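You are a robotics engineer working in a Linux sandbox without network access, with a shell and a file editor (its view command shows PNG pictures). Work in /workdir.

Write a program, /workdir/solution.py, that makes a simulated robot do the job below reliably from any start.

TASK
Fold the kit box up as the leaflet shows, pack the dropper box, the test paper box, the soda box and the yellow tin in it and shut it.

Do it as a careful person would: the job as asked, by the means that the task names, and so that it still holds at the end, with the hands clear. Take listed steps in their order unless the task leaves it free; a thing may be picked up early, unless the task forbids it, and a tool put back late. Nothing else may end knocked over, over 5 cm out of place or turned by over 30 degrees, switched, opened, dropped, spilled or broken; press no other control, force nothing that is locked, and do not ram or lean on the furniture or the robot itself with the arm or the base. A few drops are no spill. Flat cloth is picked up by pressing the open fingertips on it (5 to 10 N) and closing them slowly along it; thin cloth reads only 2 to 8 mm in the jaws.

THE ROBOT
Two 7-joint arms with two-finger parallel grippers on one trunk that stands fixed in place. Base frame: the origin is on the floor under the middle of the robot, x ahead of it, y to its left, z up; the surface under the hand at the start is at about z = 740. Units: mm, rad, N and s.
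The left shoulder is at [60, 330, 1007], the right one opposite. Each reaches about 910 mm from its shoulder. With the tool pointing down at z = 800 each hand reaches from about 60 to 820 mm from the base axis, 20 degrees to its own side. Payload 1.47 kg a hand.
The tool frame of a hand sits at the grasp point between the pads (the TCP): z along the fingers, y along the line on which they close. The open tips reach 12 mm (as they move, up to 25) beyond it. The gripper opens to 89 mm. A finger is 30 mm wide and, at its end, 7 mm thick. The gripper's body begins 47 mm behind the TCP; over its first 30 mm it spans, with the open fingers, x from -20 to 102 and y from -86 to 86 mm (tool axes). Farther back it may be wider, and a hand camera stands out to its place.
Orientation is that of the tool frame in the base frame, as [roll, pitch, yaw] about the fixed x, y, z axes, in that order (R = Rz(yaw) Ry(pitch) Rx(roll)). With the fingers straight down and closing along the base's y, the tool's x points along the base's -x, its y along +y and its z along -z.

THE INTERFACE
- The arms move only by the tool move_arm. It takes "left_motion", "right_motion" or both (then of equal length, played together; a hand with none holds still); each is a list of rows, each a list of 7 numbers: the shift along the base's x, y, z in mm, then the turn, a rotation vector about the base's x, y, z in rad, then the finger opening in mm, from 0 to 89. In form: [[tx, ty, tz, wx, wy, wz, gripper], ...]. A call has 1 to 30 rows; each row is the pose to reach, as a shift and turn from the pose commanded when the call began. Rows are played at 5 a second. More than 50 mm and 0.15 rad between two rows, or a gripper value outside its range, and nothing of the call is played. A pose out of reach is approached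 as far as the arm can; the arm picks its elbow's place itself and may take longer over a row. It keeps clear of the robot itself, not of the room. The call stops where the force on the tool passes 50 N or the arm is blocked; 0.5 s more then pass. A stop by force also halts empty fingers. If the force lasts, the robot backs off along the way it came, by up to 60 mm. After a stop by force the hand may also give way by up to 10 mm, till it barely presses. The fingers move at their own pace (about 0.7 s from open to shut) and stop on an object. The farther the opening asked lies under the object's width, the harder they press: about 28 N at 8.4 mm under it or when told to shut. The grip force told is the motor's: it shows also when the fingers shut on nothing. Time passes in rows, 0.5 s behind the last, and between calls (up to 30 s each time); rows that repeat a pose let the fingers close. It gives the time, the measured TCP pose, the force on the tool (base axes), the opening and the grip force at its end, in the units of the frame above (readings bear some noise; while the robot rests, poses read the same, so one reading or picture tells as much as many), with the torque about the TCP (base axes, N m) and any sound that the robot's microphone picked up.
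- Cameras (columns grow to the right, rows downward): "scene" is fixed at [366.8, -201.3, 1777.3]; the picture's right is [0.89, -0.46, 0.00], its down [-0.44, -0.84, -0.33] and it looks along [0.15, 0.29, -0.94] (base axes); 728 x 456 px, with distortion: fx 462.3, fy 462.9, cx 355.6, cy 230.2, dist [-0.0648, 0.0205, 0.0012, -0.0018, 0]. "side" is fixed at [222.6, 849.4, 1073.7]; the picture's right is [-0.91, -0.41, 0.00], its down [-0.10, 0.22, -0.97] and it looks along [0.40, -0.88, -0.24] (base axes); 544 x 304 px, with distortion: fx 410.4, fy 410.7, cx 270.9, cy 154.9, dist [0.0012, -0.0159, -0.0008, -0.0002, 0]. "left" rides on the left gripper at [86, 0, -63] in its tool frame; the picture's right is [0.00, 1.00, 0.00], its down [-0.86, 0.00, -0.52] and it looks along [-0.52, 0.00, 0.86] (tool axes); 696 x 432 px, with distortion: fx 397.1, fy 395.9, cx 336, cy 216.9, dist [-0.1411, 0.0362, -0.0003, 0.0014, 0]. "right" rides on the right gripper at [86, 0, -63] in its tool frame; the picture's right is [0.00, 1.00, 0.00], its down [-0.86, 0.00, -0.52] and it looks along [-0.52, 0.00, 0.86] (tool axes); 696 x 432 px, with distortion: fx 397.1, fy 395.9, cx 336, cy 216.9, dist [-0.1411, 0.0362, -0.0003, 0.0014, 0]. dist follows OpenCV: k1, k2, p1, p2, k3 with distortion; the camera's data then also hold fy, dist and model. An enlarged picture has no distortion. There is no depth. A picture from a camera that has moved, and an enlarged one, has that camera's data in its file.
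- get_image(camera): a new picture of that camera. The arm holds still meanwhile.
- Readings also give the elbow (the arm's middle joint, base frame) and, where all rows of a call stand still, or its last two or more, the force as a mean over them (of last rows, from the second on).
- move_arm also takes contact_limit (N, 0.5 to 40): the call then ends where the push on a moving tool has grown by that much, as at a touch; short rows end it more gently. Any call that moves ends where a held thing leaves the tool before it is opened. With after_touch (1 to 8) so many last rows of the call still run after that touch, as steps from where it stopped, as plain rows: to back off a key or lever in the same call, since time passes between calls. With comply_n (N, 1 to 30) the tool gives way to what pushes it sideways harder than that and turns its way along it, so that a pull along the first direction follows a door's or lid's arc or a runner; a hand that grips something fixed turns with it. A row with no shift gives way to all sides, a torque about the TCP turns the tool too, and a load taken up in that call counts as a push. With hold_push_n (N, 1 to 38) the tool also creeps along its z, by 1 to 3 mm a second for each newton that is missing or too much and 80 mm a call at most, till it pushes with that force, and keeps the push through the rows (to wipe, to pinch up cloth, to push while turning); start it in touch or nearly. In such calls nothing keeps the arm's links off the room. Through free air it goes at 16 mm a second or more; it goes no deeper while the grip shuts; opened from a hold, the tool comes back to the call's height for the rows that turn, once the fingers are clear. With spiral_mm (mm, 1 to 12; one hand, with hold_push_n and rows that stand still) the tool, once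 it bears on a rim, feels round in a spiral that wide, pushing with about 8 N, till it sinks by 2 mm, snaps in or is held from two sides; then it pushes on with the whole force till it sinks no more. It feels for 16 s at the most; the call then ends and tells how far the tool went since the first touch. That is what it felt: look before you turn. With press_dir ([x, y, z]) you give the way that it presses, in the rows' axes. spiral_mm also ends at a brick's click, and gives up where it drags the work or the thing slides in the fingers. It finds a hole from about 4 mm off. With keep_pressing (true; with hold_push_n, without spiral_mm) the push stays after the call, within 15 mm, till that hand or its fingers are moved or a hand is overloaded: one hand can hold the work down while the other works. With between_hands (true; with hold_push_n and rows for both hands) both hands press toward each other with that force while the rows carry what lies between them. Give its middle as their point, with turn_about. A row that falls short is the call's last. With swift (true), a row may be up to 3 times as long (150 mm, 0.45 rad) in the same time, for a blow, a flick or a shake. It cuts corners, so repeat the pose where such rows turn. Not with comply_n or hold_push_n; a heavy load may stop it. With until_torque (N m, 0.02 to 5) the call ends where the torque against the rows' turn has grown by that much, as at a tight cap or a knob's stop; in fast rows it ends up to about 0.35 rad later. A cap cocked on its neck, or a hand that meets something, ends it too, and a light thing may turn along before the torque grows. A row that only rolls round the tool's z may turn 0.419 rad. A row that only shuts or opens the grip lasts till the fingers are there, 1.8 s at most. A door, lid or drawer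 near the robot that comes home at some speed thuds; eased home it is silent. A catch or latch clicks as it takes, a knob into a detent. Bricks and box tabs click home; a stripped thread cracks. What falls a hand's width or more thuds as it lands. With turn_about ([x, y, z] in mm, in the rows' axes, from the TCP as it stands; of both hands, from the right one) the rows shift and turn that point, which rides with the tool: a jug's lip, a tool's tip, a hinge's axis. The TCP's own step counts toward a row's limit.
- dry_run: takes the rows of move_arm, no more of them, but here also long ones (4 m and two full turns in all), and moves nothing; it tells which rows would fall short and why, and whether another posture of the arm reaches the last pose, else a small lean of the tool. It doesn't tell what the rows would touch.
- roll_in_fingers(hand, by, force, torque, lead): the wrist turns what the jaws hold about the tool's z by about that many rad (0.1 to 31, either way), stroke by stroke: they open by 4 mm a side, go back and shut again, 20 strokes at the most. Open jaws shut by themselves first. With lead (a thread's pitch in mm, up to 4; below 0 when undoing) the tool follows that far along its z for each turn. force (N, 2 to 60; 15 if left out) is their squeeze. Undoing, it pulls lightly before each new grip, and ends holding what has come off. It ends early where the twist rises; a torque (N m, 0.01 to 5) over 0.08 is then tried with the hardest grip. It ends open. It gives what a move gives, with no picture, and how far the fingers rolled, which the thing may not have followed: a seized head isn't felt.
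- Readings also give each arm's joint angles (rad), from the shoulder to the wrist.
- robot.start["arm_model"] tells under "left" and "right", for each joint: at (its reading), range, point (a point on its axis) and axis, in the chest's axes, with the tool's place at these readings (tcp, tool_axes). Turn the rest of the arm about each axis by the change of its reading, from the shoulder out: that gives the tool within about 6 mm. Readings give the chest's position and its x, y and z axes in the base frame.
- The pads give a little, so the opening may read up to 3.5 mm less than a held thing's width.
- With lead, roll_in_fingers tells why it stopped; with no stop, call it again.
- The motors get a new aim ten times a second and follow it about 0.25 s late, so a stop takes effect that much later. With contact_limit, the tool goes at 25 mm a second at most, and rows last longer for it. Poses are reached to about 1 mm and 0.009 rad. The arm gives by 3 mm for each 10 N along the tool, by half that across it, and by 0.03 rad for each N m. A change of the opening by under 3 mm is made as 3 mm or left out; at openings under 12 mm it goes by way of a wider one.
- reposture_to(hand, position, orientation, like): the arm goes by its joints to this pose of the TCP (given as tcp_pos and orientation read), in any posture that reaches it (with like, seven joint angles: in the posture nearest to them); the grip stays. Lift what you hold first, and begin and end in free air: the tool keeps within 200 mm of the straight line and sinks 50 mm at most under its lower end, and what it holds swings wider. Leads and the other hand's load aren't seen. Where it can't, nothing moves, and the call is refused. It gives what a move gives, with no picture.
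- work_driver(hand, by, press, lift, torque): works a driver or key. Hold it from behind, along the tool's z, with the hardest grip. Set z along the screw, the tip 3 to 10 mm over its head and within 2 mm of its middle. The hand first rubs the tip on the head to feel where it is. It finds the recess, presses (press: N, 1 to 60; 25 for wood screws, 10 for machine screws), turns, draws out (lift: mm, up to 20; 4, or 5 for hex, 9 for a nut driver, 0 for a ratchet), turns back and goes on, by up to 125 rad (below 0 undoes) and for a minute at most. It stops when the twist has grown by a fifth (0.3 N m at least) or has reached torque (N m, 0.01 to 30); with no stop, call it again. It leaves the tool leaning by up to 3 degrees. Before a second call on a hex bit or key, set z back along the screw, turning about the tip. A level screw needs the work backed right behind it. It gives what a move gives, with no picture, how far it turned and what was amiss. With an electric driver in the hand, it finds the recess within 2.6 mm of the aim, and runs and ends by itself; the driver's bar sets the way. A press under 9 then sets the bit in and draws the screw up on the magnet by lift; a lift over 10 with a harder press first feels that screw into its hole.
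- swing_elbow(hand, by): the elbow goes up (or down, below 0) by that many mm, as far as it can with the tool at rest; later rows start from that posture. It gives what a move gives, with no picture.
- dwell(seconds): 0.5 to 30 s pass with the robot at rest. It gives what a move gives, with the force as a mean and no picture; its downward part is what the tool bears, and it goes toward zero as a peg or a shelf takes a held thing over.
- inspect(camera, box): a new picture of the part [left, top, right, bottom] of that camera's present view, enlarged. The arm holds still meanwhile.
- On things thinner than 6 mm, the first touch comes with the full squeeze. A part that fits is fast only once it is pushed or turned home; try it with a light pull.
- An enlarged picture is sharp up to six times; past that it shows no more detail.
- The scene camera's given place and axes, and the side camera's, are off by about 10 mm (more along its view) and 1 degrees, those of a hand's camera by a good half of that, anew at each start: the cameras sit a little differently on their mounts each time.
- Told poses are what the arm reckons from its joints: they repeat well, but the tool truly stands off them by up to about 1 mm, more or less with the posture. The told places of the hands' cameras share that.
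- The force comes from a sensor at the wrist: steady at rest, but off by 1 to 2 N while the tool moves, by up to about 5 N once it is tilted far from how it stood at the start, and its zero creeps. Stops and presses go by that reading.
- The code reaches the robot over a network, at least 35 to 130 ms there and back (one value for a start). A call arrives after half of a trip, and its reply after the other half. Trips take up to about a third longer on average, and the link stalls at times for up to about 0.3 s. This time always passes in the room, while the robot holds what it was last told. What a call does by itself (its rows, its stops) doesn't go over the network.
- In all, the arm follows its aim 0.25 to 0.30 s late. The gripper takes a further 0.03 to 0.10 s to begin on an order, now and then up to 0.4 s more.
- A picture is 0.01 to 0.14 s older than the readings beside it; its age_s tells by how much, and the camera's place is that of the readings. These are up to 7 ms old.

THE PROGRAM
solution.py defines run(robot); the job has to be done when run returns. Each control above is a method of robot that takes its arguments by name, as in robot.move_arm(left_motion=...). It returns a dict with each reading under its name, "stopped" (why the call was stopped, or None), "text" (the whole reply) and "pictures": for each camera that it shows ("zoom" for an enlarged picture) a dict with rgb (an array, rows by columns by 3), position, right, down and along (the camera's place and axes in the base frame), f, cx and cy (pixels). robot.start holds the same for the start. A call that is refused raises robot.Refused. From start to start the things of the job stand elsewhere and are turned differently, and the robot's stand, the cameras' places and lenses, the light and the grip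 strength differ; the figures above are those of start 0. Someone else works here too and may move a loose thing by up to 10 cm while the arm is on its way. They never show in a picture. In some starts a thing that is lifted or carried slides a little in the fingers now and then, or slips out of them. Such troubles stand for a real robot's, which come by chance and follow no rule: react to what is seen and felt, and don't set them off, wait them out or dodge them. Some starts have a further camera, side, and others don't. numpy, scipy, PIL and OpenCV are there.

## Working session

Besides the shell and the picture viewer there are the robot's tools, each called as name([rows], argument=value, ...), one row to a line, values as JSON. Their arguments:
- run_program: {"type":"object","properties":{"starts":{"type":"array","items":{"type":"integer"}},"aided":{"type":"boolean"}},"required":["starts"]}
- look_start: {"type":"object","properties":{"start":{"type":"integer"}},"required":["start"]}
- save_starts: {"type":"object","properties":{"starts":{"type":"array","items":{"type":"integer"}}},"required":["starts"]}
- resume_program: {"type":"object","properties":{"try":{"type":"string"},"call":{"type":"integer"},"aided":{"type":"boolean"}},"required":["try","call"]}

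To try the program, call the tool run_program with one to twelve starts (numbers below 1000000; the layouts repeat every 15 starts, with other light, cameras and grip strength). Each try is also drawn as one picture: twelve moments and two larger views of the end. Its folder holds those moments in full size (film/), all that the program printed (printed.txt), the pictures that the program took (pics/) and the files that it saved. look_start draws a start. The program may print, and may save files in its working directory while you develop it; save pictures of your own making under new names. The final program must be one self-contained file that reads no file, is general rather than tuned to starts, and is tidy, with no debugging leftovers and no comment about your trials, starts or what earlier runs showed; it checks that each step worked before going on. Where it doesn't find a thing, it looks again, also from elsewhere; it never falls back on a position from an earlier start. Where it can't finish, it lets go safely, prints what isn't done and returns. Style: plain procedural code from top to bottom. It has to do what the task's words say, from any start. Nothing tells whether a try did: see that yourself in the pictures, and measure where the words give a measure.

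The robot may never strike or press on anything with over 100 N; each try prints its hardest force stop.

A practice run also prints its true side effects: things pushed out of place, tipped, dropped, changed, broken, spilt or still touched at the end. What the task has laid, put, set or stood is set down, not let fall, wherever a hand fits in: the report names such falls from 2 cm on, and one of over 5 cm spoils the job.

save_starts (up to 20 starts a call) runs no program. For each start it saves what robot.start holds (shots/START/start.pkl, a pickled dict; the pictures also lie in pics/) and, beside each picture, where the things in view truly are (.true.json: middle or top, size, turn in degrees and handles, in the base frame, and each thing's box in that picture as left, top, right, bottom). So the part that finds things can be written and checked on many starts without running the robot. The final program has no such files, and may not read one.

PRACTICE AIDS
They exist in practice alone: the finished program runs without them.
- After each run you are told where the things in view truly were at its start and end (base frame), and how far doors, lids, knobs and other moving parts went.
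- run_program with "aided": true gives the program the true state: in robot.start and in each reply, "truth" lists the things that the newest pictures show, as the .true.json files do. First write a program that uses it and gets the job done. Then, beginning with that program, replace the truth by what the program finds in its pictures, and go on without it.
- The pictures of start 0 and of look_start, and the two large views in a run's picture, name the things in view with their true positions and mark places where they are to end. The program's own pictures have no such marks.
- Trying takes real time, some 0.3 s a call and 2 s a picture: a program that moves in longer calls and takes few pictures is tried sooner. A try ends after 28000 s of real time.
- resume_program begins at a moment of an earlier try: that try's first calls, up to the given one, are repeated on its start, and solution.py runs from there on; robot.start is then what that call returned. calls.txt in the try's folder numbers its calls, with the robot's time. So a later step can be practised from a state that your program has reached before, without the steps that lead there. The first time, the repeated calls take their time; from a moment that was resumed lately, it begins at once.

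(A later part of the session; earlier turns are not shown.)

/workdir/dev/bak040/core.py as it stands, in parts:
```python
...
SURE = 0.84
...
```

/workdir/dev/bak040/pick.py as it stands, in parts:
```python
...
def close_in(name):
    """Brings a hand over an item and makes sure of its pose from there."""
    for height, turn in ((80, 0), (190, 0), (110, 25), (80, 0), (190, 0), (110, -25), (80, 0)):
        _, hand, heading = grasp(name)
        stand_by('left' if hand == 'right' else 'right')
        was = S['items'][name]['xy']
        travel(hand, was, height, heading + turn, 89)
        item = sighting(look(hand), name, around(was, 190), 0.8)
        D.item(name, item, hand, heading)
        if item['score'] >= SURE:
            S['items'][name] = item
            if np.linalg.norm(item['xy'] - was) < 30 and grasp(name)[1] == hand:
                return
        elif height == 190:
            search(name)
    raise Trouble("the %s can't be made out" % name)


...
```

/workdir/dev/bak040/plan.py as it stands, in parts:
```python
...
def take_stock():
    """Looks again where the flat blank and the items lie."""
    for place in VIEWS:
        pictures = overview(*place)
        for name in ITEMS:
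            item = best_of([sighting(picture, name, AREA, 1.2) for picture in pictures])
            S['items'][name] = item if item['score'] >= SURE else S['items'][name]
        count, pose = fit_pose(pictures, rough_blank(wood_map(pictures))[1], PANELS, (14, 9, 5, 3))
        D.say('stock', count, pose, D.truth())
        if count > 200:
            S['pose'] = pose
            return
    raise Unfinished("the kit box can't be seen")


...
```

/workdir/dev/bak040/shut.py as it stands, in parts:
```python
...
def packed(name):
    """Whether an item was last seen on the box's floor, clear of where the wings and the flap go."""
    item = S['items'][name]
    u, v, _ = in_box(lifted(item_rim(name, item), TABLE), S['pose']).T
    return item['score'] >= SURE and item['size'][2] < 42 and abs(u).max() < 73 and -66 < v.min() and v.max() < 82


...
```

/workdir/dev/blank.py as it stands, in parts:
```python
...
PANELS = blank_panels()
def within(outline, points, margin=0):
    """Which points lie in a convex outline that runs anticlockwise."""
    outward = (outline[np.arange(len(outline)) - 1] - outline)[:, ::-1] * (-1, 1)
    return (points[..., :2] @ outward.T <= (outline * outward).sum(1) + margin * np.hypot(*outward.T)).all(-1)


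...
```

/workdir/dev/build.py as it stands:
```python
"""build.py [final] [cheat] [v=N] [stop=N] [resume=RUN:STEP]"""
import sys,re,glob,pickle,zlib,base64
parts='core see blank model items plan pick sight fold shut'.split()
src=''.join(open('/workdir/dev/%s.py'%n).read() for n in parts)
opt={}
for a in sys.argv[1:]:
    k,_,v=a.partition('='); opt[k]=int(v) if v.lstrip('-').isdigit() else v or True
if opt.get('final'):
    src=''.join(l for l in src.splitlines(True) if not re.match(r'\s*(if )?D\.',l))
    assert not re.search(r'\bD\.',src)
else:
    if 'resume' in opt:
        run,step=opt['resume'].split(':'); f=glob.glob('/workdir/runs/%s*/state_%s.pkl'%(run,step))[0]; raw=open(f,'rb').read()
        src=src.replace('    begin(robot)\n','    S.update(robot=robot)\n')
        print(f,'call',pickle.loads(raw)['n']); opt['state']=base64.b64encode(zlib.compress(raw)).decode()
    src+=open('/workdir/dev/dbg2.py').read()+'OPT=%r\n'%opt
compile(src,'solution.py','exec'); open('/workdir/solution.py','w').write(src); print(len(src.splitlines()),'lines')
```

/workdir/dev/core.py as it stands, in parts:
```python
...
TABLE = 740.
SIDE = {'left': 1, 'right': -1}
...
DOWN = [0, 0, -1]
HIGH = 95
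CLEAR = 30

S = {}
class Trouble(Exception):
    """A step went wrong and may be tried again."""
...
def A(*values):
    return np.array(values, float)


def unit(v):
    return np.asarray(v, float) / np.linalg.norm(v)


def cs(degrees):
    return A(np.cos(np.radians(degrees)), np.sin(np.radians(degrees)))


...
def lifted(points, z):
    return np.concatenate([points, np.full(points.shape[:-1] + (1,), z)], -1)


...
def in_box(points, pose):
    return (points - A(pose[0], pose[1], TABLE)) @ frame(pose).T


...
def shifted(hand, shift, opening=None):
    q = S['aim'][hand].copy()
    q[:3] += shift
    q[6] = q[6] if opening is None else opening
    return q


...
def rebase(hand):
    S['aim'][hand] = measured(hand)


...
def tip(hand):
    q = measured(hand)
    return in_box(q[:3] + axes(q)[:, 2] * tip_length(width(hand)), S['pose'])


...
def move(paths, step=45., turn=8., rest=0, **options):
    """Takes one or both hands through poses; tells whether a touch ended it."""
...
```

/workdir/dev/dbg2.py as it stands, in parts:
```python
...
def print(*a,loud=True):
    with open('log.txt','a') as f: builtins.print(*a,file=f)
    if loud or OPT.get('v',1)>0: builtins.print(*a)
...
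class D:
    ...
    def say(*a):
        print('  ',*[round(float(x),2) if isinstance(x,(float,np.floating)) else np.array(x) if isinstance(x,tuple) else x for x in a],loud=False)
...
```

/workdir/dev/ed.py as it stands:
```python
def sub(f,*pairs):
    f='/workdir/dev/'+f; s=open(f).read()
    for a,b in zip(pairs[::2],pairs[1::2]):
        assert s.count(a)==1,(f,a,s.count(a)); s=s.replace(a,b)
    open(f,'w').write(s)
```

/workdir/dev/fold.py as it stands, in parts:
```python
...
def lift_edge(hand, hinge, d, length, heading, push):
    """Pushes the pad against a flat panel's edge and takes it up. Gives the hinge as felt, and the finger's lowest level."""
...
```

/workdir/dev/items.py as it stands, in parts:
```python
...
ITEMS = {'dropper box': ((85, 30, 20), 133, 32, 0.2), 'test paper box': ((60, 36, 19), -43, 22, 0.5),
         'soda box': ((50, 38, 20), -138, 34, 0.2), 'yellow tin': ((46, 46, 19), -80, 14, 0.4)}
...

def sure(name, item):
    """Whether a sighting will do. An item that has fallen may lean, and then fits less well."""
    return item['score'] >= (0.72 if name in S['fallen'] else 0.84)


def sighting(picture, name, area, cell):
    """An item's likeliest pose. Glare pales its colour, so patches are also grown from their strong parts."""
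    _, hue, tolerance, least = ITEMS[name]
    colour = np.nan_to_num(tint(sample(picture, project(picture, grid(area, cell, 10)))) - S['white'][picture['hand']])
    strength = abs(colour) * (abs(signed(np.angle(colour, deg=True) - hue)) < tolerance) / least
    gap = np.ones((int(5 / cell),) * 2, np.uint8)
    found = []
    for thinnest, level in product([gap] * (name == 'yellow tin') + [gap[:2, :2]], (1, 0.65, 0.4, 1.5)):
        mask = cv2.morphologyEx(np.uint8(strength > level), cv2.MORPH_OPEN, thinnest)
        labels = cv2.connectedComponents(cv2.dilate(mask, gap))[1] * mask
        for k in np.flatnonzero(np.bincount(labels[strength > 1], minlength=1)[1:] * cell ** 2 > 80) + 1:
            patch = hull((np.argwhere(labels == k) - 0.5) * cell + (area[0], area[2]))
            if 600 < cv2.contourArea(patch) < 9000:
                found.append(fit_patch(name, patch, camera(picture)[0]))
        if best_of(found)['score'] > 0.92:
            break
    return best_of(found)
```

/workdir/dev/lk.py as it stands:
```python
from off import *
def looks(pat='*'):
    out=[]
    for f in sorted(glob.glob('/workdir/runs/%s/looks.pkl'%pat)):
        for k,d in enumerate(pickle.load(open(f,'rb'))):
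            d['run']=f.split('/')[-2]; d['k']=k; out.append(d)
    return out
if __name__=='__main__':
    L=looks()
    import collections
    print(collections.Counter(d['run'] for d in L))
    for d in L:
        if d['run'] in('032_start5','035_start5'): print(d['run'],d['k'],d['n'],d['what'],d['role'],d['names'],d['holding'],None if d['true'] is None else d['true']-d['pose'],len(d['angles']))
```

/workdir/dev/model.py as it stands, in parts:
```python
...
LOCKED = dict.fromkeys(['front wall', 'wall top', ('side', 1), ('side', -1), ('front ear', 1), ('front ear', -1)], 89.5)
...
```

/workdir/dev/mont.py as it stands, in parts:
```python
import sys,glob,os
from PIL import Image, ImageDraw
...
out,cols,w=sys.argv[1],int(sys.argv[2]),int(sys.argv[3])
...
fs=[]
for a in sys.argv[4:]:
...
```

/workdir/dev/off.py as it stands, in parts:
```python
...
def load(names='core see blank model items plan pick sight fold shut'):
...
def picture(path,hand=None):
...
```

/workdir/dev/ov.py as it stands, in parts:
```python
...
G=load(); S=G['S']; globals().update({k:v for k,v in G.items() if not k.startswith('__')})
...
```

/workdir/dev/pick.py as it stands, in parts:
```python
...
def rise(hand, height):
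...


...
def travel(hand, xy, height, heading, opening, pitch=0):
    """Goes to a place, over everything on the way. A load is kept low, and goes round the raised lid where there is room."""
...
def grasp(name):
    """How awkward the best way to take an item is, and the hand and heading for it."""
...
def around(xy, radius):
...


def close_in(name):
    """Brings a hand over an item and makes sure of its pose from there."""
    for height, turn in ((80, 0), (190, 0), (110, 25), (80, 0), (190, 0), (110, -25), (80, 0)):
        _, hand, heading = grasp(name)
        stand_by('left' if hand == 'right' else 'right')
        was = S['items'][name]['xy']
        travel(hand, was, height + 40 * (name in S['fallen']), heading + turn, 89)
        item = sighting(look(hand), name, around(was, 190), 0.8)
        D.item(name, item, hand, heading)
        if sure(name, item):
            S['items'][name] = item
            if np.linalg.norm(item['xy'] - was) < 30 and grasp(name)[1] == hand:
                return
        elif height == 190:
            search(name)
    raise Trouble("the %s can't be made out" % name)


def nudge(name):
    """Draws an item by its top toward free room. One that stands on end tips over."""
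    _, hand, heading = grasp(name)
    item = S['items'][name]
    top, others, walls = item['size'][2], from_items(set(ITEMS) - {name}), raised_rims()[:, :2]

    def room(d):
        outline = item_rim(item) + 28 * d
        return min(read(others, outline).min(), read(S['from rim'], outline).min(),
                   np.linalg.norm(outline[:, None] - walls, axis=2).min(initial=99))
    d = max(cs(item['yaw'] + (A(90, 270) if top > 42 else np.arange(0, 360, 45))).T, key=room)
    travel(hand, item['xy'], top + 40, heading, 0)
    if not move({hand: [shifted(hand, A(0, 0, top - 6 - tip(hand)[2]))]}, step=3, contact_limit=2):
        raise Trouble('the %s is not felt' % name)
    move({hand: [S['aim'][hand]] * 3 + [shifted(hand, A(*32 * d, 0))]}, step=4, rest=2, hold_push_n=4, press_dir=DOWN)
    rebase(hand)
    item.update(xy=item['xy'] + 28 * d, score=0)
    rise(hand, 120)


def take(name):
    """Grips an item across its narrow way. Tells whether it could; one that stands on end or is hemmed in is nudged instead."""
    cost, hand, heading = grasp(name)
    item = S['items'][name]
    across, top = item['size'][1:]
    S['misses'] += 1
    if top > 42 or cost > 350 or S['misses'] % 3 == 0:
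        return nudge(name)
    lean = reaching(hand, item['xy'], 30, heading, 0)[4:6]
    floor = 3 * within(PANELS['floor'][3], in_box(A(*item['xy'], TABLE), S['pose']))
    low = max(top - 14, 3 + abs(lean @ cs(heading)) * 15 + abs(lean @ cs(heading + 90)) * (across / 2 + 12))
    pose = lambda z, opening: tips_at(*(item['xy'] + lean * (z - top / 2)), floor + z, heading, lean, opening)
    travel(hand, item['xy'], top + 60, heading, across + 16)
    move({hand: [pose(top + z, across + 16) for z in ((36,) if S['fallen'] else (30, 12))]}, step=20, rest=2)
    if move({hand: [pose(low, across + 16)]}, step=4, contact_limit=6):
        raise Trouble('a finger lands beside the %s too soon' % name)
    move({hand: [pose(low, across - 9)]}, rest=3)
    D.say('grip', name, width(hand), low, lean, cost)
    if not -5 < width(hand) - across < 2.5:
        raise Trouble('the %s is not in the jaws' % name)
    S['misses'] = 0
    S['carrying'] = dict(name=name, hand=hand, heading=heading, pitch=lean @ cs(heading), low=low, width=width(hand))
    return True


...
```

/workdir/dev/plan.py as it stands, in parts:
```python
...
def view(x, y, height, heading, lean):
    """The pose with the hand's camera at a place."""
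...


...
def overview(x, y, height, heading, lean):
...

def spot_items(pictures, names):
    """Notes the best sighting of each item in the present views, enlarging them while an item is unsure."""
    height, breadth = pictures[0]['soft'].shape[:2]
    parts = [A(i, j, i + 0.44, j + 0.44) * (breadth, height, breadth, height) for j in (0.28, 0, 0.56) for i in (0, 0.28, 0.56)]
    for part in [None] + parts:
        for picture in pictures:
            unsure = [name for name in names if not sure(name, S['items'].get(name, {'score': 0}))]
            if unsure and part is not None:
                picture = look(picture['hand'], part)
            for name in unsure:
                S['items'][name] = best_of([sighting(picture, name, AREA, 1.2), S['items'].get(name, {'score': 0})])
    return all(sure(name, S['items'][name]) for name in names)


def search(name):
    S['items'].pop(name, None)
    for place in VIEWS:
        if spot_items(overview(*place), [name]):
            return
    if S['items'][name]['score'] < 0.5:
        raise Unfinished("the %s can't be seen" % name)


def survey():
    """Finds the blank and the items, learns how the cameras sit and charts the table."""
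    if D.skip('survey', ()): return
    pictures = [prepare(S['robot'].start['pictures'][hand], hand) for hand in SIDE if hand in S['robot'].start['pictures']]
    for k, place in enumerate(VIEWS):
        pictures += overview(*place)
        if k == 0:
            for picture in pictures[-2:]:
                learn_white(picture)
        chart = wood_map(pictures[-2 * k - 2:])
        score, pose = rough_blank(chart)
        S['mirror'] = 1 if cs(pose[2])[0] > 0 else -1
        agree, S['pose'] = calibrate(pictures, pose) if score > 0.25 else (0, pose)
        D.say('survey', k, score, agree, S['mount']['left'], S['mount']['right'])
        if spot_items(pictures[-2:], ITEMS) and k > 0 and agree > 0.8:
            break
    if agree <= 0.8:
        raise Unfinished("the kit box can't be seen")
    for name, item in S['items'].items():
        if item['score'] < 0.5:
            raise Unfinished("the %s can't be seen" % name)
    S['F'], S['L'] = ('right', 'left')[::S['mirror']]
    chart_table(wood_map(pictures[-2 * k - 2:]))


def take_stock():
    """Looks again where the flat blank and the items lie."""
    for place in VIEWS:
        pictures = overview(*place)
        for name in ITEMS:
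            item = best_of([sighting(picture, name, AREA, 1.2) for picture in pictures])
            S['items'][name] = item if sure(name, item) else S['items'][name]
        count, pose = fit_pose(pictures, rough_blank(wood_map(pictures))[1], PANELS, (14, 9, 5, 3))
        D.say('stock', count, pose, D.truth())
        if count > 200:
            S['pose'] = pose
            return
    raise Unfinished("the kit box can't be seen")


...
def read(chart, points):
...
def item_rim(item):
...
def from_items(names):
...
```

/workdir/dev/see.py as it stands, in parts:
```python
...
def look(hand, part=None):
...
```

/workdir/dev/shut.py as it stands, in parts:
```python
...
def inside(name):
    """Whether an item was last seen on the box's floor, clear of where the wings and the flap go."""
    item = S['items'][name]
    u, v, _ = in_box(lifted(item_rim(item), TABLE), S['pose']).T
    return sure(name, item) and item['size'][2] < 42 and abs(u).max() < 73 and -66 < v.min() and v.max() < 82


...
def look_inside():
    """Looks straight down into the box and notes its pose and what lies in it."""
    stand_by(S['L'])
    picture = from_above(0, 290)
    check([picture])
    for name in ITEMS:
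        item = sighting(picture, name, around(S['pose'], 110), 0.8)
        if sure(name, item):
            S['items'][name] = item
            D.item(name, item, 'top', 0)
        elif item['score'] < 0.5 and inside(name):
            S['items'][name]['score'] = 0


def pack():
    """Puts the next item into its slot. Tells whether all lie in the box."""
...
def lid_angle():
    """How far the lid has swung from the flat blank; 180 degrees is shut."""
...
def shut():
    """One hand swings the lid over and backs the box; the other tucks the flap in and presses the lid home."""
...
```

```bash
cd /workdir; grep -v SHORT runs/041_start3/log.txt | head -30 | cut -c1-200; ls runs/041_start3/pics | head -20; grep -n '' runs/041_start3/calls.txt | sed -n '8,22p' | cut -c1-200; python3 dev/mont.py out 3 600 $(ls runs/041_start3/pics/*.png | grep -v scene | grep -v side| head -9)
```

```text
== 15 #365 t=701 packing
   #371 [510.4 -67.8  -0.5] sc605 3s | err [-2.2  0.8 -0.8] front w=89 wall to=92 inner w=86 back wa=37 side+=89 back ea+=85 side-=89 front e-=89 back ea-=85 wing-=88
   see dropper box right 92 0.91 [ 813.3 -286.4] err [0.3 0.6] 1
   grip dropper box 31.3 8.22 [-0.2 -0. ] 22.96
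   route 76 [-25.  35.]
   #380 stopped: stopped in row 12 (right hand): the held thing left the tool; the commanded pose is now th l[-74.1 486.8 249.6] F[-0.2 -0.5  0.5] r[-18.5  28.9  76.4] F[ 0.8 -0.9  0.6]
packing: stopped in row 12 (right hand): the held thing left the tool; the commanded pose is now the measured one
   #388 [510.4 -67.8  -0.5] sc590 2s | err [-2.2  0.8 -0.8] front e+=89
   see dropper box top 0 0.88 [568.4 -91.9] err [ 6.4 -0.9] -8
   see dropper box right 18 0.66 [552.9 -92.5] err [-9.1 -1.5] 8
   see dropper box right 18 0.74 [573.2 -86.3] err [11.2  4.7] 24
packing: the dropper box is not felt
   #403 [510.4 -67.8  -0.5] sc579 2s | err [-2.2  0.8 -0.8] 
   see dropper box top 0 0.88 [568.3 -91.9] err [ 6.3 -0.9] -6
   see dropper box right 20 0.65 [553.  -93.2] err [-9.  -2.2] 8
   see dropper box right 20 0.74 [573.  -86.1] err [11.   4.9] 26
packing: the dropper box is not felt
   #418 [510.  -67.8  -0.7] sc596 2s | err [-2.6  0.8 -1. ] 
   see dropper box top 0 0.89 [568.3 -91.9] err [ 6.3 -0.9] -8
   see dropper box right 18 0.65 [552.9 -92.4] err [-9.1 -1.4] 8
   see dropper box right 18 0.74 [573.2 -86.2] err [11.2  4.8] 24
packing: the dropper box is not felt
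   #433 [510.2 -67.8  -0.4] sc571 2s | err [-2.4  0.8 -0.7] 
   see dropper box top 0 0.89 [568.4 -91.8] err [ 6.4 -0.8] -8
   see dropper box right 18 0.65 [552.8 -92.8] err [-9.2 -1.8] 8
   see dropper box right 18 0.74 [573.  -86.3] err [11.   4.7] 24
packing: the dropper box is not felt
   #448 [510.2 -67.8  -0.4] sc562 2s | err [-2.4  0.8 -0.7] 
   see dropper box top 0 0.89 [568.2 -91.9] err [ 6.2 -0.9] -8
   see dropper box right 18 0.66 [553.  -92.2] err [-9.  -1.2] 8
418_right.json
418_right.png
419_scene.json
419_scene.png
420_side.json
420_side.png
422_right.json
422_right.png
435_right.json
435_right.png
436_scene.json
436_scene.png
437_side.json
437_side.png
439_right.json
439_right.png
442_right.json
442_right.png
450_right.json
450_right.png
8:8 19.7 s get_image
9:9 19.8 s get_image
10:10 25.8 s move_arm
11:11 31.1 s move_arm
12:12 31.1 s get_image
13:13 32.7 s move_arm
14:14 34.3 s move_arm
15:15 36.3 s move_arm
16:16 37.7 s move_arm
17:17 38.9 s move_arm
18:18 39.9 s move_arm
19:19 41.9 s move_arm
20:20 43.1 s move_arm
21:21 46.7 s move_arm
22:22 48.3 s move_arm
/workdir/runs/041_start3 9 (1800, 1116)
```

View /workdir/v/out.png

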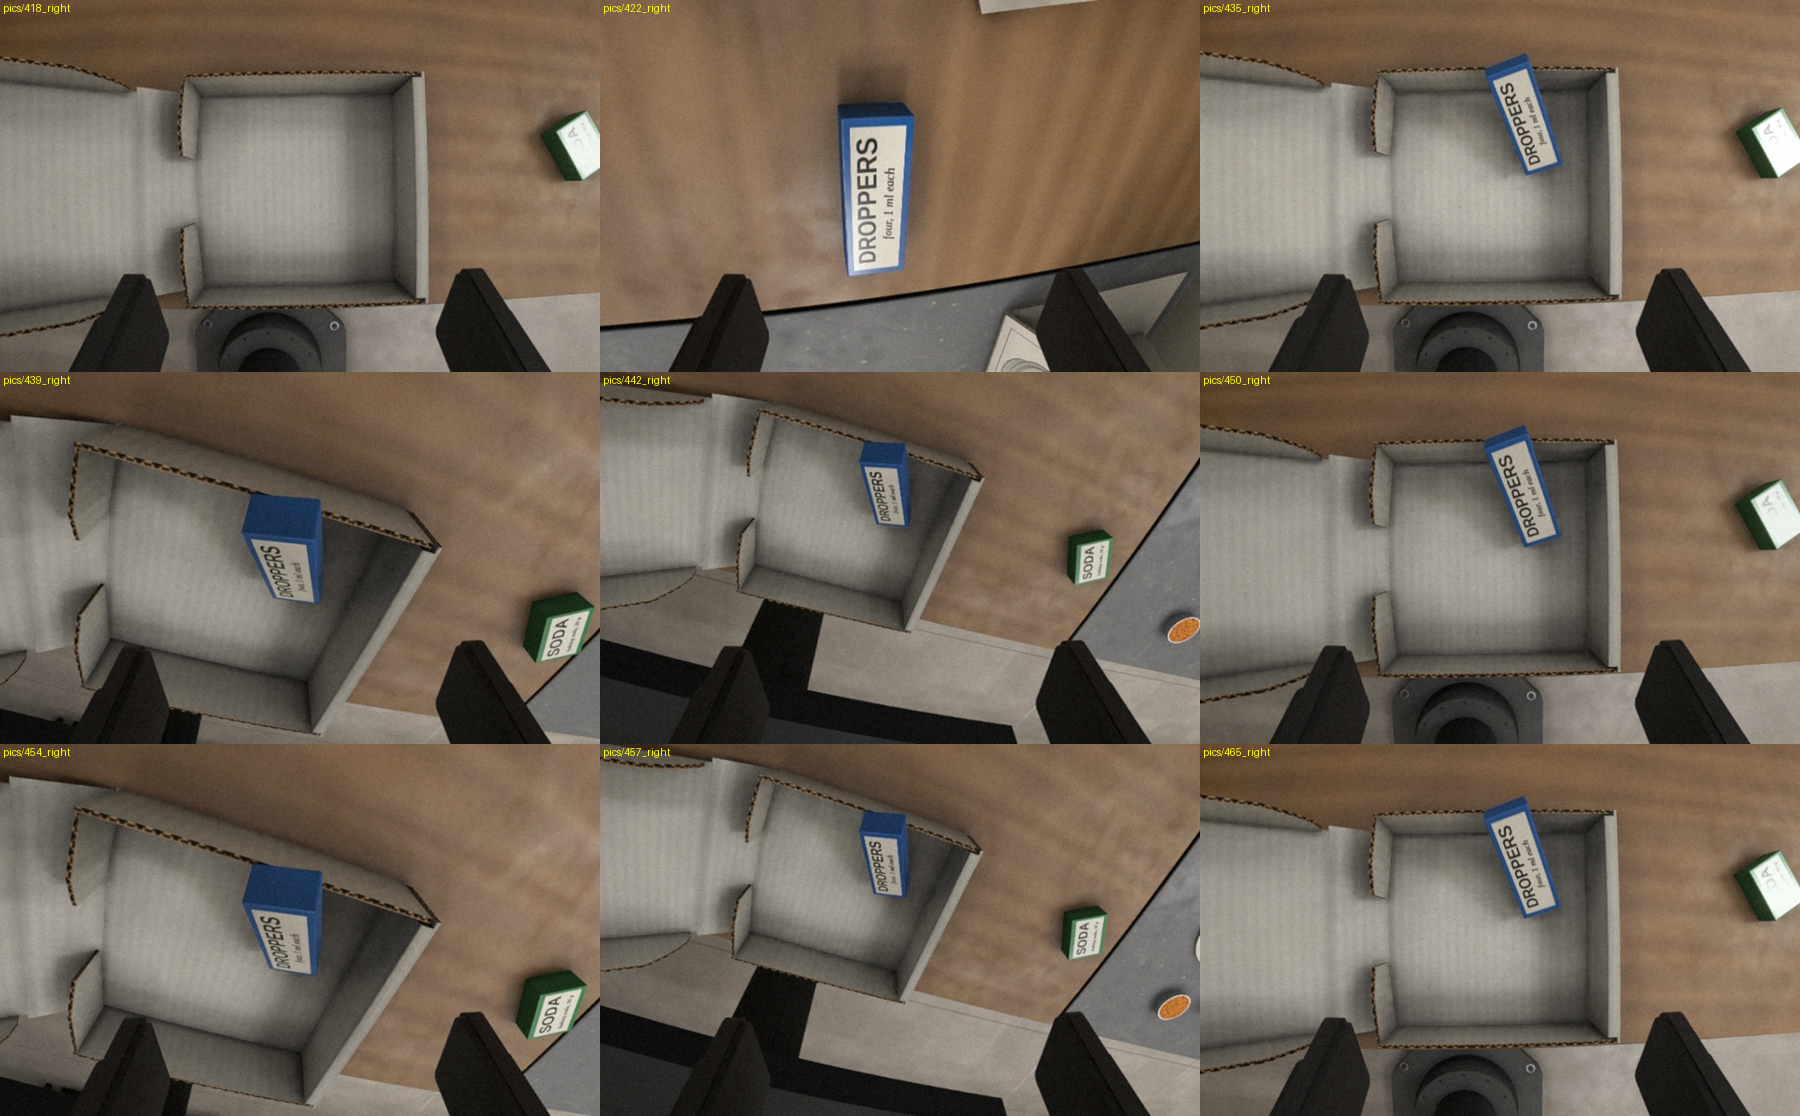

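```bash
cd /workdir/dev; python3 - <<'E'
from ed import sub
import re
s=open('items.py').read(); a=s.index('def sure('); b=s.index('def sighting('); open('items.py','w').write(s[:a]+s[b:])
sub('core.py', "CLEAR = 30\n", "SURE, SEEN = 0.84, 0.5\nCLEAR = 30\n")
sub('plan.py', "def spot_items(pictures, names):", "def spot_items(pictures, names, enough=SURE):",
 "if not sure(name, S['items'].get(name, {'score': 0}))]", "if S['items'].get(name, {'score': 0})['score'] < enough]",
 "all(sure(name, S['items'][name]) for name in names)", "all(S['items'][name]['score'] >= enough for name in names)",
 "item if sure(name, item) else", "item if item['score'] >= SURE else",
 "spot_items(overview(*place), [name]):", "spot_items(overview(*place), [name], 0.75):",
 "if S['items'][name]['score'] < 0.5:", "if S['items'][name]['score'] < SEEN:",
 "if item['score'] < 0.5:", "if item['score'] < SEEN:")
sub('shut.py', "return sure(name, item) and", "return item['score'] >= SURE and", "if sure(name, item):", "if item['score'] >= SURE:", "item['score'] < 0.5 and", "item['score'] < SEEN and")
s=open('pick.py').read(); a=s.index('def nudge('); b=s.index('def take(')
s=s[:a]+'''def on_floor(item):
    return within(PANELS['floor'][3], in_box(A(*item['xy'], TABLE), S['pose']))


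def nudge(name):
    """Draws an item by its top toward free room, so that one that leans or stands on end comes to lie flat."""
    hand, xy = grasp(name)[1], S['items'][name]['xy']
    rise(hand, 190)
    move({hand: [view(*xy, 300, 0, -0.6)]}, rest=3)
    item = sighting(look(hand), name, around(xy, 120), 0.8)
    D.item(name, item, 'above', 0)
    if item['score'] < SEEN:
        raise Trouble("the %s can't be seen from above" % name)
    S['items'][name] = item
    others, upright = from_items(set(ITEMS) - {name}), item['size'][2] > 42

    def room(shift):
        outline = item_rim(item) + shift
        u, v, _ = in_box(lifted(outline, TABLE), S['pose']).T
        walls = 78 - np.maximum(abs(u), abs(v)) if on_floor(item) else np.maximum(abs(u) - 83, abs(v - 85) - 175)
        return min(walls.min(), read(others, outline).min() + 8, read(S['from rim'], outline).min(), 30) - 0.05 * np.hypot(*shift)
    shifts = product(item['yaw'] + (A(90, 270) if upright else np.arange(0, 360, 30)), (40,) if upright else (16, 28, 40))
    shift = max((far * cs(angle) for angle, far in shifts), key=room)
    travel(hand, item['xy'], 100, grasp(name)[2], 0)
    felt = move({hand: [shifted(hand, A(0, 0, 12 - tip(hand)[2]))]}, step=3, contact_limit=3)
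    D.say('nudge', felt, tip(hand), shift, item['size'])
    if felt:
        move({hand: [S['aim'][hand]] * 3 + [shifted(hand, A(*shift + 4 * unit(shift), 0))]}, step=3, rest=3, hold_push_n=4, press_dir=DOWN)
        item['xy'] = item['xy'] + shift
    item['score'] = 0
    rebase(hand)
    rise(hand, 120)


'''+s[b:]
open('pick.py','w').write(s)
sub('pick.py', "        if sure(name, item):\n", "        if item['score'] >= (SEEN if name in S['fallen'] else SURE):\n",
 "Tells whether it could; one that stands on end or is hemmed in is nudged instead.", "Tells whether it could; one that is askew or hemmed in is nudged instead.",
 "    if top > 42 or cost > 350 or S['misses'] % 3 == 0:\n", "    if item['score'] < SURE or top > 42 or cost > 350 or S['misses'] == 3:\n        S['misses'] = 0\n",
 "    floor = 3 * within(PANELS['floor'][3], in_box(A(*item['xy'], TABLE), S['pose']))\n", "    floor = 3 * on_floor(item)\n")
E
grep -n "sure(" *.py | grep -v "^t" | head; python3 build.py aided v=0
```

```text
1549 lines
```

```bash
cd /workdir/dev; cat > smoke.py <<'E'
from ov import *
S.update(pickle.load(open('/workdir/runs/040_start3/state_15.pkl','rb'))); S.update(locked=True,fallen={'dropper box'},misses=0); S['angle'].update(LOCKED)
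class DD(Quiet):
    def say(s,*a): print('  ',*a)
    def item(s,n,i,*a): print('   item',n,i)
    def seen(s,p,n,sc): print('   seen',sc,S['pose'],{k:S['angle'][k] for k in n})
G['D']=DD()
class R:
    pic='/workdir/runs/041_start3/pics/435_right.png'
    def __init__(s): s.r=dict(S['reply'])
    def move_arm(s,**k):
        r=dict(s.r,stopped='in row 1 changed by as much' if 'contact_limit' in k else None,text='')
        for h in SIDE:
            if h+'_motion' in k:
                m=np.array(k[h+'_motion']); assert len(m)<=30 and np.isfinite(m).all()
                d=np.diff(np.vstack([np.zeros(7),m]),axis=0); assert np.linalg.norm(d[:,:3],axis=1).max()<=50.001 and np.linalg.norm(d[:,3:6],axis=1).max()<0.151,(d,)
                r[h+'_tcp_pos']=np.array(r[h+'_tcp_pos'])+m[-1,:3]; r[h+'_gripper_width']=m[-1,6]
                r[h+'_orientation']=(Rotation.from_rotvec(m[-1,3:6])*Rotation.from_euler('xyz',r[h+'_orientation'])).as_euler('xyz')
        s.r=r; return r
    def dwell(s,**k): return s.r
    def get_image(s,camera): return {'pictures':{camera:picture(s.pic)}}
S['robot']=R()
S['items']['dropper box']['xy']=A(560,-90)
print(pack())
S['angle']['lid']=46
try: print(lid_angle())
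except Trouble as e: print(e)
G['lid_angle']=lambda:140; shut()
G['hold']=lambda s:None; G['lid_angle']=lambda:40; shut()
S['holding']='floor rear'; S['braced']=np.zeros(2)
print(lift_edge('right',A(81.5,-35),A(1,0),46.5,-90,13))
E
python3 smoke.py
```

```text
   seen 676.5353181617319 [512.  -67.8   0.1] {}
   item dropper box {'score': 0.8845982007043345, 'xy': array([568.4, -91.9]), 'yaw': 18, 'size': array([85., 30., 20.])}
   item dropper box {'score': 0.8837859926714275, 'xy': array([568.4, -92. ]), 'yaw': 20, 'size': array([85., 30., 20.])}Traceback (most recent call last):
  File "/workdir/dev/smoke.py", line 24, in <module>
    print(pack())
          ~~~~^^
  File "<string>", line 1300, in pack
  File "<string>", line 903, in take
Trouble: a finger lands beside the dropper box too soon
```

```bash
cd /workdir/dev; sed -i "s/^print(pack())/nudge('dropper box')/" smoke.py; python3 smoke.py
```

```text
   item dropper box {'score': 0.8841055279498699, 'xy': array([568.4, -91.9]), 'yaw': 18, 'size': array([85., 30., 20.])}
   nudge True [ 55.6 -28.8  12. ] [-39.1   8.3] [85. 30. 20.]
   seen 1389.9028837831506 [512.  -67.8   0.1] {'back wall': np.float64(36.0), 'lid': np.float64(5.5)}
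41.5Traceback (most recent call last):
  File "/workdir/dev/smoke.py", line 28, in <module>
    G['lid_angle']=lambda:140; shut()
                               ~~~~^^
  File "<string>", line 1382, in shut
TypeError: %d format: a real number is required, not function
```

```bash
cd /workdir/dev; sed -i "s/^G\['D'\]=DD()/DD.n=0; G['D']=DD()/" smoke.py; python3 smoke.py 2>&1 | tail -3; python3 build.py aided v=0
```

```text
   seen 1389.9028837831506 [512.  -67.8   0.1] {'back wall': np.float64(36.0), 'lid': np.float64(5.5)}
41.5
(array([ 78.5, -35. ]), np.float64(-3.0000000000000036))
1549 lines
```

run_program(starts=[0,3,5,6,8,10,11,14,16,17,22,27], aided=true)

```text
start 0: the program ran to its end; ended at 1017 s after 545 calls; force stops 0; side effects: none; picture: runs/042_start0/film.png
truly, at the start (base frame, mm): kit box middle [609.0, 100.0, 741.0], turned 164.0 degrees; dropper box middle [558.0, -312.0, 750.0], turned -155.0 degrees; kit box inside top [609.0, 98.0, 743.0], turned 164.0 degrees; test paper box middle [485.0, 311.0, 749.0], turned -23.0 degrees; soda box middle [737.0, -159.0, 750.0], turned 178.0 degrees; yellow tin middle [592.0, 348.0, 749.0], turned 76.0 degrees; kit box right front ear middle [539.0, 237.0, 741.0], turned to -0.0 degrees (shut 90.0, open 0.0); kit box right lid wing middle [457.0, -85.0, 741.0], turned to 0.0 degrees (shut 90.0, open 0.0); kit box lid middle [549.0, -108.0, 741.0], turned to 0.0 degrees (shut 90.0, open 0.0); kit box lid flap middle [521.0, -205.0, 741.0], turned to 0.0 degrees (shut 90.0, open 0.0); kit box right side middle [508.0, 129.0, 741.0], turned to 0.0 degrees (shut 90.0, open 0.0); kit box right back ear middle [478.0, 23.0, 741.0], turned to 0.0 degrees (shut 90.0, open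 0.0); kit box wall top middle [648.0, 232.0, 741.0], turned to -0.0 degrees (shut 90.0, open 0.0); kit box front wall middle [640.0, 206.0, 741.0], turned to -0.0 degrees (shut 90.0, open 0.0); kit box inner wall middle [655.0, 258.0, 741.0], turned to 0.0 degrees (shut 90.0, open 0.0); clothes peg middle [495.0, 506.0, 745.0], turned -70.0 degrees
truly, at the end (base frame, mm): kit box middle [517.0, 142.0, 741.0], turned -177.0 degrees; dropper box middle [485.0, 81.0, 758.0], turned -177.0 degrees; kit box inside top [517.0, 141.0, 743.0], turned -177.0 degrees; test paper box middle [472.0, 332.0, 749.0], turned 0.0 degrees; soda box middle [737.0, -159.0, 750.0], turned 178.0 degrees; yellow tin middle [592.0, 348.0, 749.0], turned 76.0 degrees; clothes peg middle [495.0, 506.0, 745.0], turned -70.0 degrees; silica gel tin middle [495.0, -561.0, 746.0], turned -90.0 degrees; kit box wall top middle [512.0, 226.0, 789.0], turned to 93.6 degrees (shut 90.0, open 0.0); peg pot middle [610.0, 491.0, 760.0], turned -90.0 degrees; kit box front wall middle [512.0, 229.0, 766.0], turned to 89.4 degrees (shut 90.0, open 0.0); kit box inner wall middle [513.0, 222.0, 765.0], turned to 85.6 degrees (shut 90.0, open 0.0); kit box left front ear middle [565.0, 229.0, 766.0], turned to 89.6 degrees (shut 90.0, open 0.0); kit box lid flap middle [532.0, -118.0, 882.0], turned to 51.4 degrees (shut 90.0, open 0.0); small crucible middle [510.0, -641.0, 754.0], turned -90.0 degrees; crucible shelf middle [610.0, -561.0, 754.0], turned -20.0 degrees
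truly, parts that move: kit box right front ear turns from 90 (shut) to 0 (open) degrees: -0 at the start, -5.3 to 147.2 on the way, 89.6 at the end; kit box right lid wing turns from 90 (shut) to 0 (open) degrees: 0 at the start, 0 to 145.4 on the way, 85.5 at the end; kit box lid turns from 90 (shut) to 0 (open) degrees: 0 at the start, -1.4 to 12.1 on the way, -1.1 at the end; kit box lid flap turns from 90 (shut) to 0 (open) degrees: 0 at the start, -0.1 to 162.4 on the way, 51.4 at the end; kit box right side turns from 90 (shut) to 0 (open) degrees: 0 at the start, 0 to 137.1 on the way, 91.6 at the end; kit box right back ear turns from 90 (shut) to 0 (open) degrees: 0 at the start, -5.3 to 151.2 on the way, 87.7 at the end; kit box wall top turns from 90 (shut) to 0 (open) degrees: -0 at the start, -0.1 to 98.4 on the way, 93.6 at the end; kit box front wall turns from 90 (shut) to 0 (open) degrees: -0 at the start, -0.1 to 90.7 on the way, 89.4 at the end
   #230 stopped: stopped in row 4 (left hand): the held thing left the tool; the commanded pose is now the  l[  0.1 -70.4  41.2] F[ 1.1 -1.1  2.1] r[ 2.2 35.7  9.4] F[-4.4  2.1 26. ]
packing: the dropper box is not in the jaws
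   #465 MISREAD [ -1.  -44.5   1.4]
packing: the box is not seen where it was
   #471 MISREAD [ -1.  -44.5   1.4]
packing: the box is not seen where it was
   #477 MISREAD [ -1.  -44.5   1.4]
packing: the box is not seen where it was
   #483 MISREAD [ -1.  -44.5   1.4]
packing: the box is not seen where it was
   #489 MISREAD [ -1.  -44.5   1.4]
packing: the box is not seen where it was
   #495 MISREAD [ -1.  -44.5   1.4]
packing: the box is not seen where it was
   #501 MISREAD [ -1.  -44.5   1.4]
packing: the box is not seen where it was
   #507 MISREAD [ -1.  -44.5   1.4]
packing: the box is not seen where it was
   #513 MISREAD [ -1.  -44.5   1.4]
packing: the box is not seen where it was
   #519 MISREAD [ -1.  -44.5   1.4]
packing: the box is not seen where it was
   #525 MISREAD [ -1.  -44.5   1.4]
packing: the box is not seen where it was
   #531 MISREAD [ -1.  -44.5   1.4]
packing: the box is not seen where it was
   #537 MISREAD [ -1.  -44.5   1.4]
packing: the box is not seen where it was
Not done: packing did not work.

start 3: the program ran to its end; ended at 1122 s after 556 calls; force stops 0; side effects: none; picture: runs/042_start3/film.png
truly, at the start (base frame, mm): kit box middle [546.0, -1.0, 741.0], turned 17.0 degrees; dropper box middle [813.0, -287.0, 750.0], turned 89.0 degrees; kit box inside top [545.0, 0.0, 743.0], turned 17.0 degrees; test paper box middle [657.0, 230.0, 749.0], turned 116.0 degrees; soda box middle [547.0, -315.0, 750.0], turned 31.0 degrees; yellow tin middle [630.0, 339.0, 749.0], turned -72.0 degrees; kit box left lid wing middle [391.0, 181.0, 741.0], turned to 0.0 degrees (shut 90.0, open 0.0); kit box lid middle [483.0, 206.0, 741.0], turned to -0.0 degrees (shut 90.0, open 0.0); kit box lid flap middle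 [454.0, 302.0, 741.0], turned to 0.0 degrees (shut 90.0, open 0.0); kit box left back ear middle [413.0, 73.0, 741.0], turned to 0.0 degrees (shut 90.0, open 0.0); kit box back wall middle [514.0, 105.0, 741.0], turned to -0.0 degrees (shut 90.0, open 0.0); kit box right lid wing middle [573.0, 236.0, 741.0], turned to 0.0 degrees (shut 90.0, open 0.0); kit box left front ear middle [477.0, -140.0, 741.0], turned to -0.0 degrees (shut 90.0, open 0.0); kit box right back ear middle [615.0, 135.0, 741.0], turned to 0.0 degrees (shut 90.0, open 0.0); kit box left side middle [445.0, -32.0, 741.0], turned to 0.0 degrees (shut 90.0, open 0.0); kit box inner wall middle [594.0, -159.0, 741.0], turned to 0.0 degrees (shut 90.0, open 0.0)
truly, at the end (base frame, mm): kit box middle [519.0, -73.0, 741.0], turned 0.0 degrees; dropper box middle [494.0, -35.0, 753.0], turned 0.0 degrees; kit box inside top [519.0, -71.0, 743.0], turned 0.0 degrees; test paper box middle [486.0, -94.0, 752.0], turned 0.0 degrees; soda box middle [553.0, -94.0, 753.0], turned 0.0 degrees; yellow tin middle [562.0, -33.0, 752.0], turned -72.0 degrees; silica gel tin middle [495.0, -511.0, 746.0], turned -90.0 degrees; clothes peg middle [495.0, 556.0, 745.0], turned -70.0 degrees; small crucible middle [510.0, -591.0, 754.0], turned -90.0 degrees; crucible shelf middle [610.0, -511.0, 754.0], turned -20.0 degrees; peg pot middle [610.0, 541.0, 760.0], turned -90.0 degrees; kit box wall top middle [519.0, -156.0, 789.0], turned to 91.3 degrees (shut 90.0, open 0.0); small crucible middle [510.0, -661.0, 754.0], turned -90.0 degrees; kit box left front ear middle [467.0, -156.0, 766.0], turned to 89.6 degrees (shut 90.0, open 0.0); kit box front wall middle [519.0, -159.0, 766.0], turned to 89.4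 degrees (shut 90.0, open 0.0); kit box inner wall middle [519.0, -152.0, 766.0], turned to 87.9 degrees (shut 90.0, open 0.0)
truly, parts that move: kit box left lid wing turns from 90 (shut) to 0 (open) degrees: 0 at the start, 0 to 151.5 on the way, 88.9 at the end; kit box lid turns from 90 (shut) to 0 (open) degrees: -0 at the start, -0.7 to 94.1 on the way, 94.1 at the end; kit box lid flap turns from 90 (shut) to 0 (open) degrees: 0 at the start, -0.1 to 161.1 on the way, 85.6 at the end; kit box left back ear turns from 90 (shut) to 0 (open) degrees: 0 at the start, -3 to 146.3 on the way, 89.4 at the end; kit box back wall turns from 90 (shut) to 0 (open) degrees: -0 at the start, -0.2 to 90.5 on the way, 87.4 at the end; kit box right lid wing turns from 90 (shut) to 0 (open) degrees: 0 at the start, 0 to 152.7 on the way, 89.3 at the end; kit box left front ear turns from 90 (shut) to 0 (open) degrees: -0 at the start, -3 to 150 on the way, 89.6 at the end; kit box right back ear turns from 90 (shut) to 0 (open) degrees: 0 at the start, -2.3 to 143.9 on the way, 89.4 at the end
   #230 stopped: stopped in row 4 (right hand): the held thing left the tool; the commanded pose is now the l[ 0.  32.9  8.5] F[-3.3  1.8 26.3] r[  0.1 -71.5  42.1] F[ 0.7 -0.6  4.5]
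   #234 stopped: stopped in row 5 (right hand): the held thing left the tool; the commanded pose is now the l[ 0.1 32.9  8.5] F[-3.6  1.8 27.2] r[  0.4 -79.2  13.2] F[2.1 0.3 0.4]
The kit box is folded, packed and shut.

start 5: the program ran to its end; ended at 1241 s after 634 calls; force stops 0; side effects: none; picture: runs/042_start5/film.png
truly, at the start (base frame, mm): kit box middle [631.0, 114.0, 741.0], turned -177.0 degrees; dropper box middle [666.0, -342.0, 750.0], turned -174.0 degrees; kit box inside top [631.0, 112.0, 743.0], turned -177.0 degrees; test paper box middle [488.0, 331.0, 749.0], turned -132.0 degrees; soda box middle [462.0, -425.0, 750.0], turned -86.0 degrees; yellow tin middle [768.0, 315.0, 749.0], turned -132.0 degrees; kit box right front ear middle [520.0, 221.0, 741.0], turned to -0.0 degrees (shut 90.0, open 0.0); kit box right side middle [525.0, 109.0, 741.0], turned to 0.0 degrees (shut 90.0, open 0.0); kit box right lid wing middle [545.0, -110.0, 741.0], turned to 0.0 degrees (shut 90.0, open 0.0); kit box front wall middle [625.0, 224.0, 741.0], turned to -0.0 degrees (shut 90.0, open 0.0); kit box right back ear middle [530.0, -1.0, 741.0], turned to 0.0 degrees (shut 90.0, open 0.0); kit box wall top middle [624.0, 252.0, 741.0], turned to -0.0 degrees (shut 90.0, open 0.0); kit box inner wall middle [623.0, 279.0, 741.0], turned to 0.0 degrees (shut 90.0, open 0.0); kit box lid flap middle [646.0, -203.0, 741.0], turned to 0.0 degrees (shut 90.0, open 0.0); kit box lid middle [641.0, -102.0, 741.0], turned to 0.0 degrees (shut 90.0, open 0.0); kit box back wall middle [636.0, 3.0, 741.0], turned to -0.0 degrees (shut 90.0, open 0.0)
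truly, at the end (base frame, mm): kit box middle [525.0, 71.0, 741.0], turned 179.0 degrees; kit box inside top [525.0, 70.0, 743.0], turned 179.0 degrees; clothes peg middle [495.0, 506.0, 745.0], turned -70.0 degrees; silica gel tin middle [495.0, -561.0, 746.0], turned -90.0 degrees; peg pot middle [610.0, 491.0, 760.0], turned -90.0 degrees; small crucible middle [510.0, -641.0, 754.0], turned -90.0 degrees; crucible shelf middle [610.0, -561.0, 754.0], turned -20.0 degrees; kit box wall top middle [526.0, 155.0, 789.0], turned to 91.7 degrees (shut 90.0, open 0.0); kit box front wall middle [526.0, 158.0, 766.0], turned to 89.4 degrees (shut 90.0, open 0.0); kit box inner wall middle [526.0, 151.0, 766.0], turned to 87.4 degrees (shut 90.0, open 0.0); kit box right side middle [443.0, 72.0, 766.0], turned to 89.6 degrees (shut 90.0, open 0.0); kit box right lid wing middle [448.0, 68.0, 768.0], turned to 89.8 degrees (shut 90.0, open 0.0); kit box lid middle [525.0, 64.0, 786.0], turned to 94.7 degrees (shut 90.0, open 0.0); desiccator bowl middle [660.0, -701.0, 770.0], turned -90.0 degrees; desiccator lid middle [760.0, -571.0, 765.0], turned -90.0 degrees
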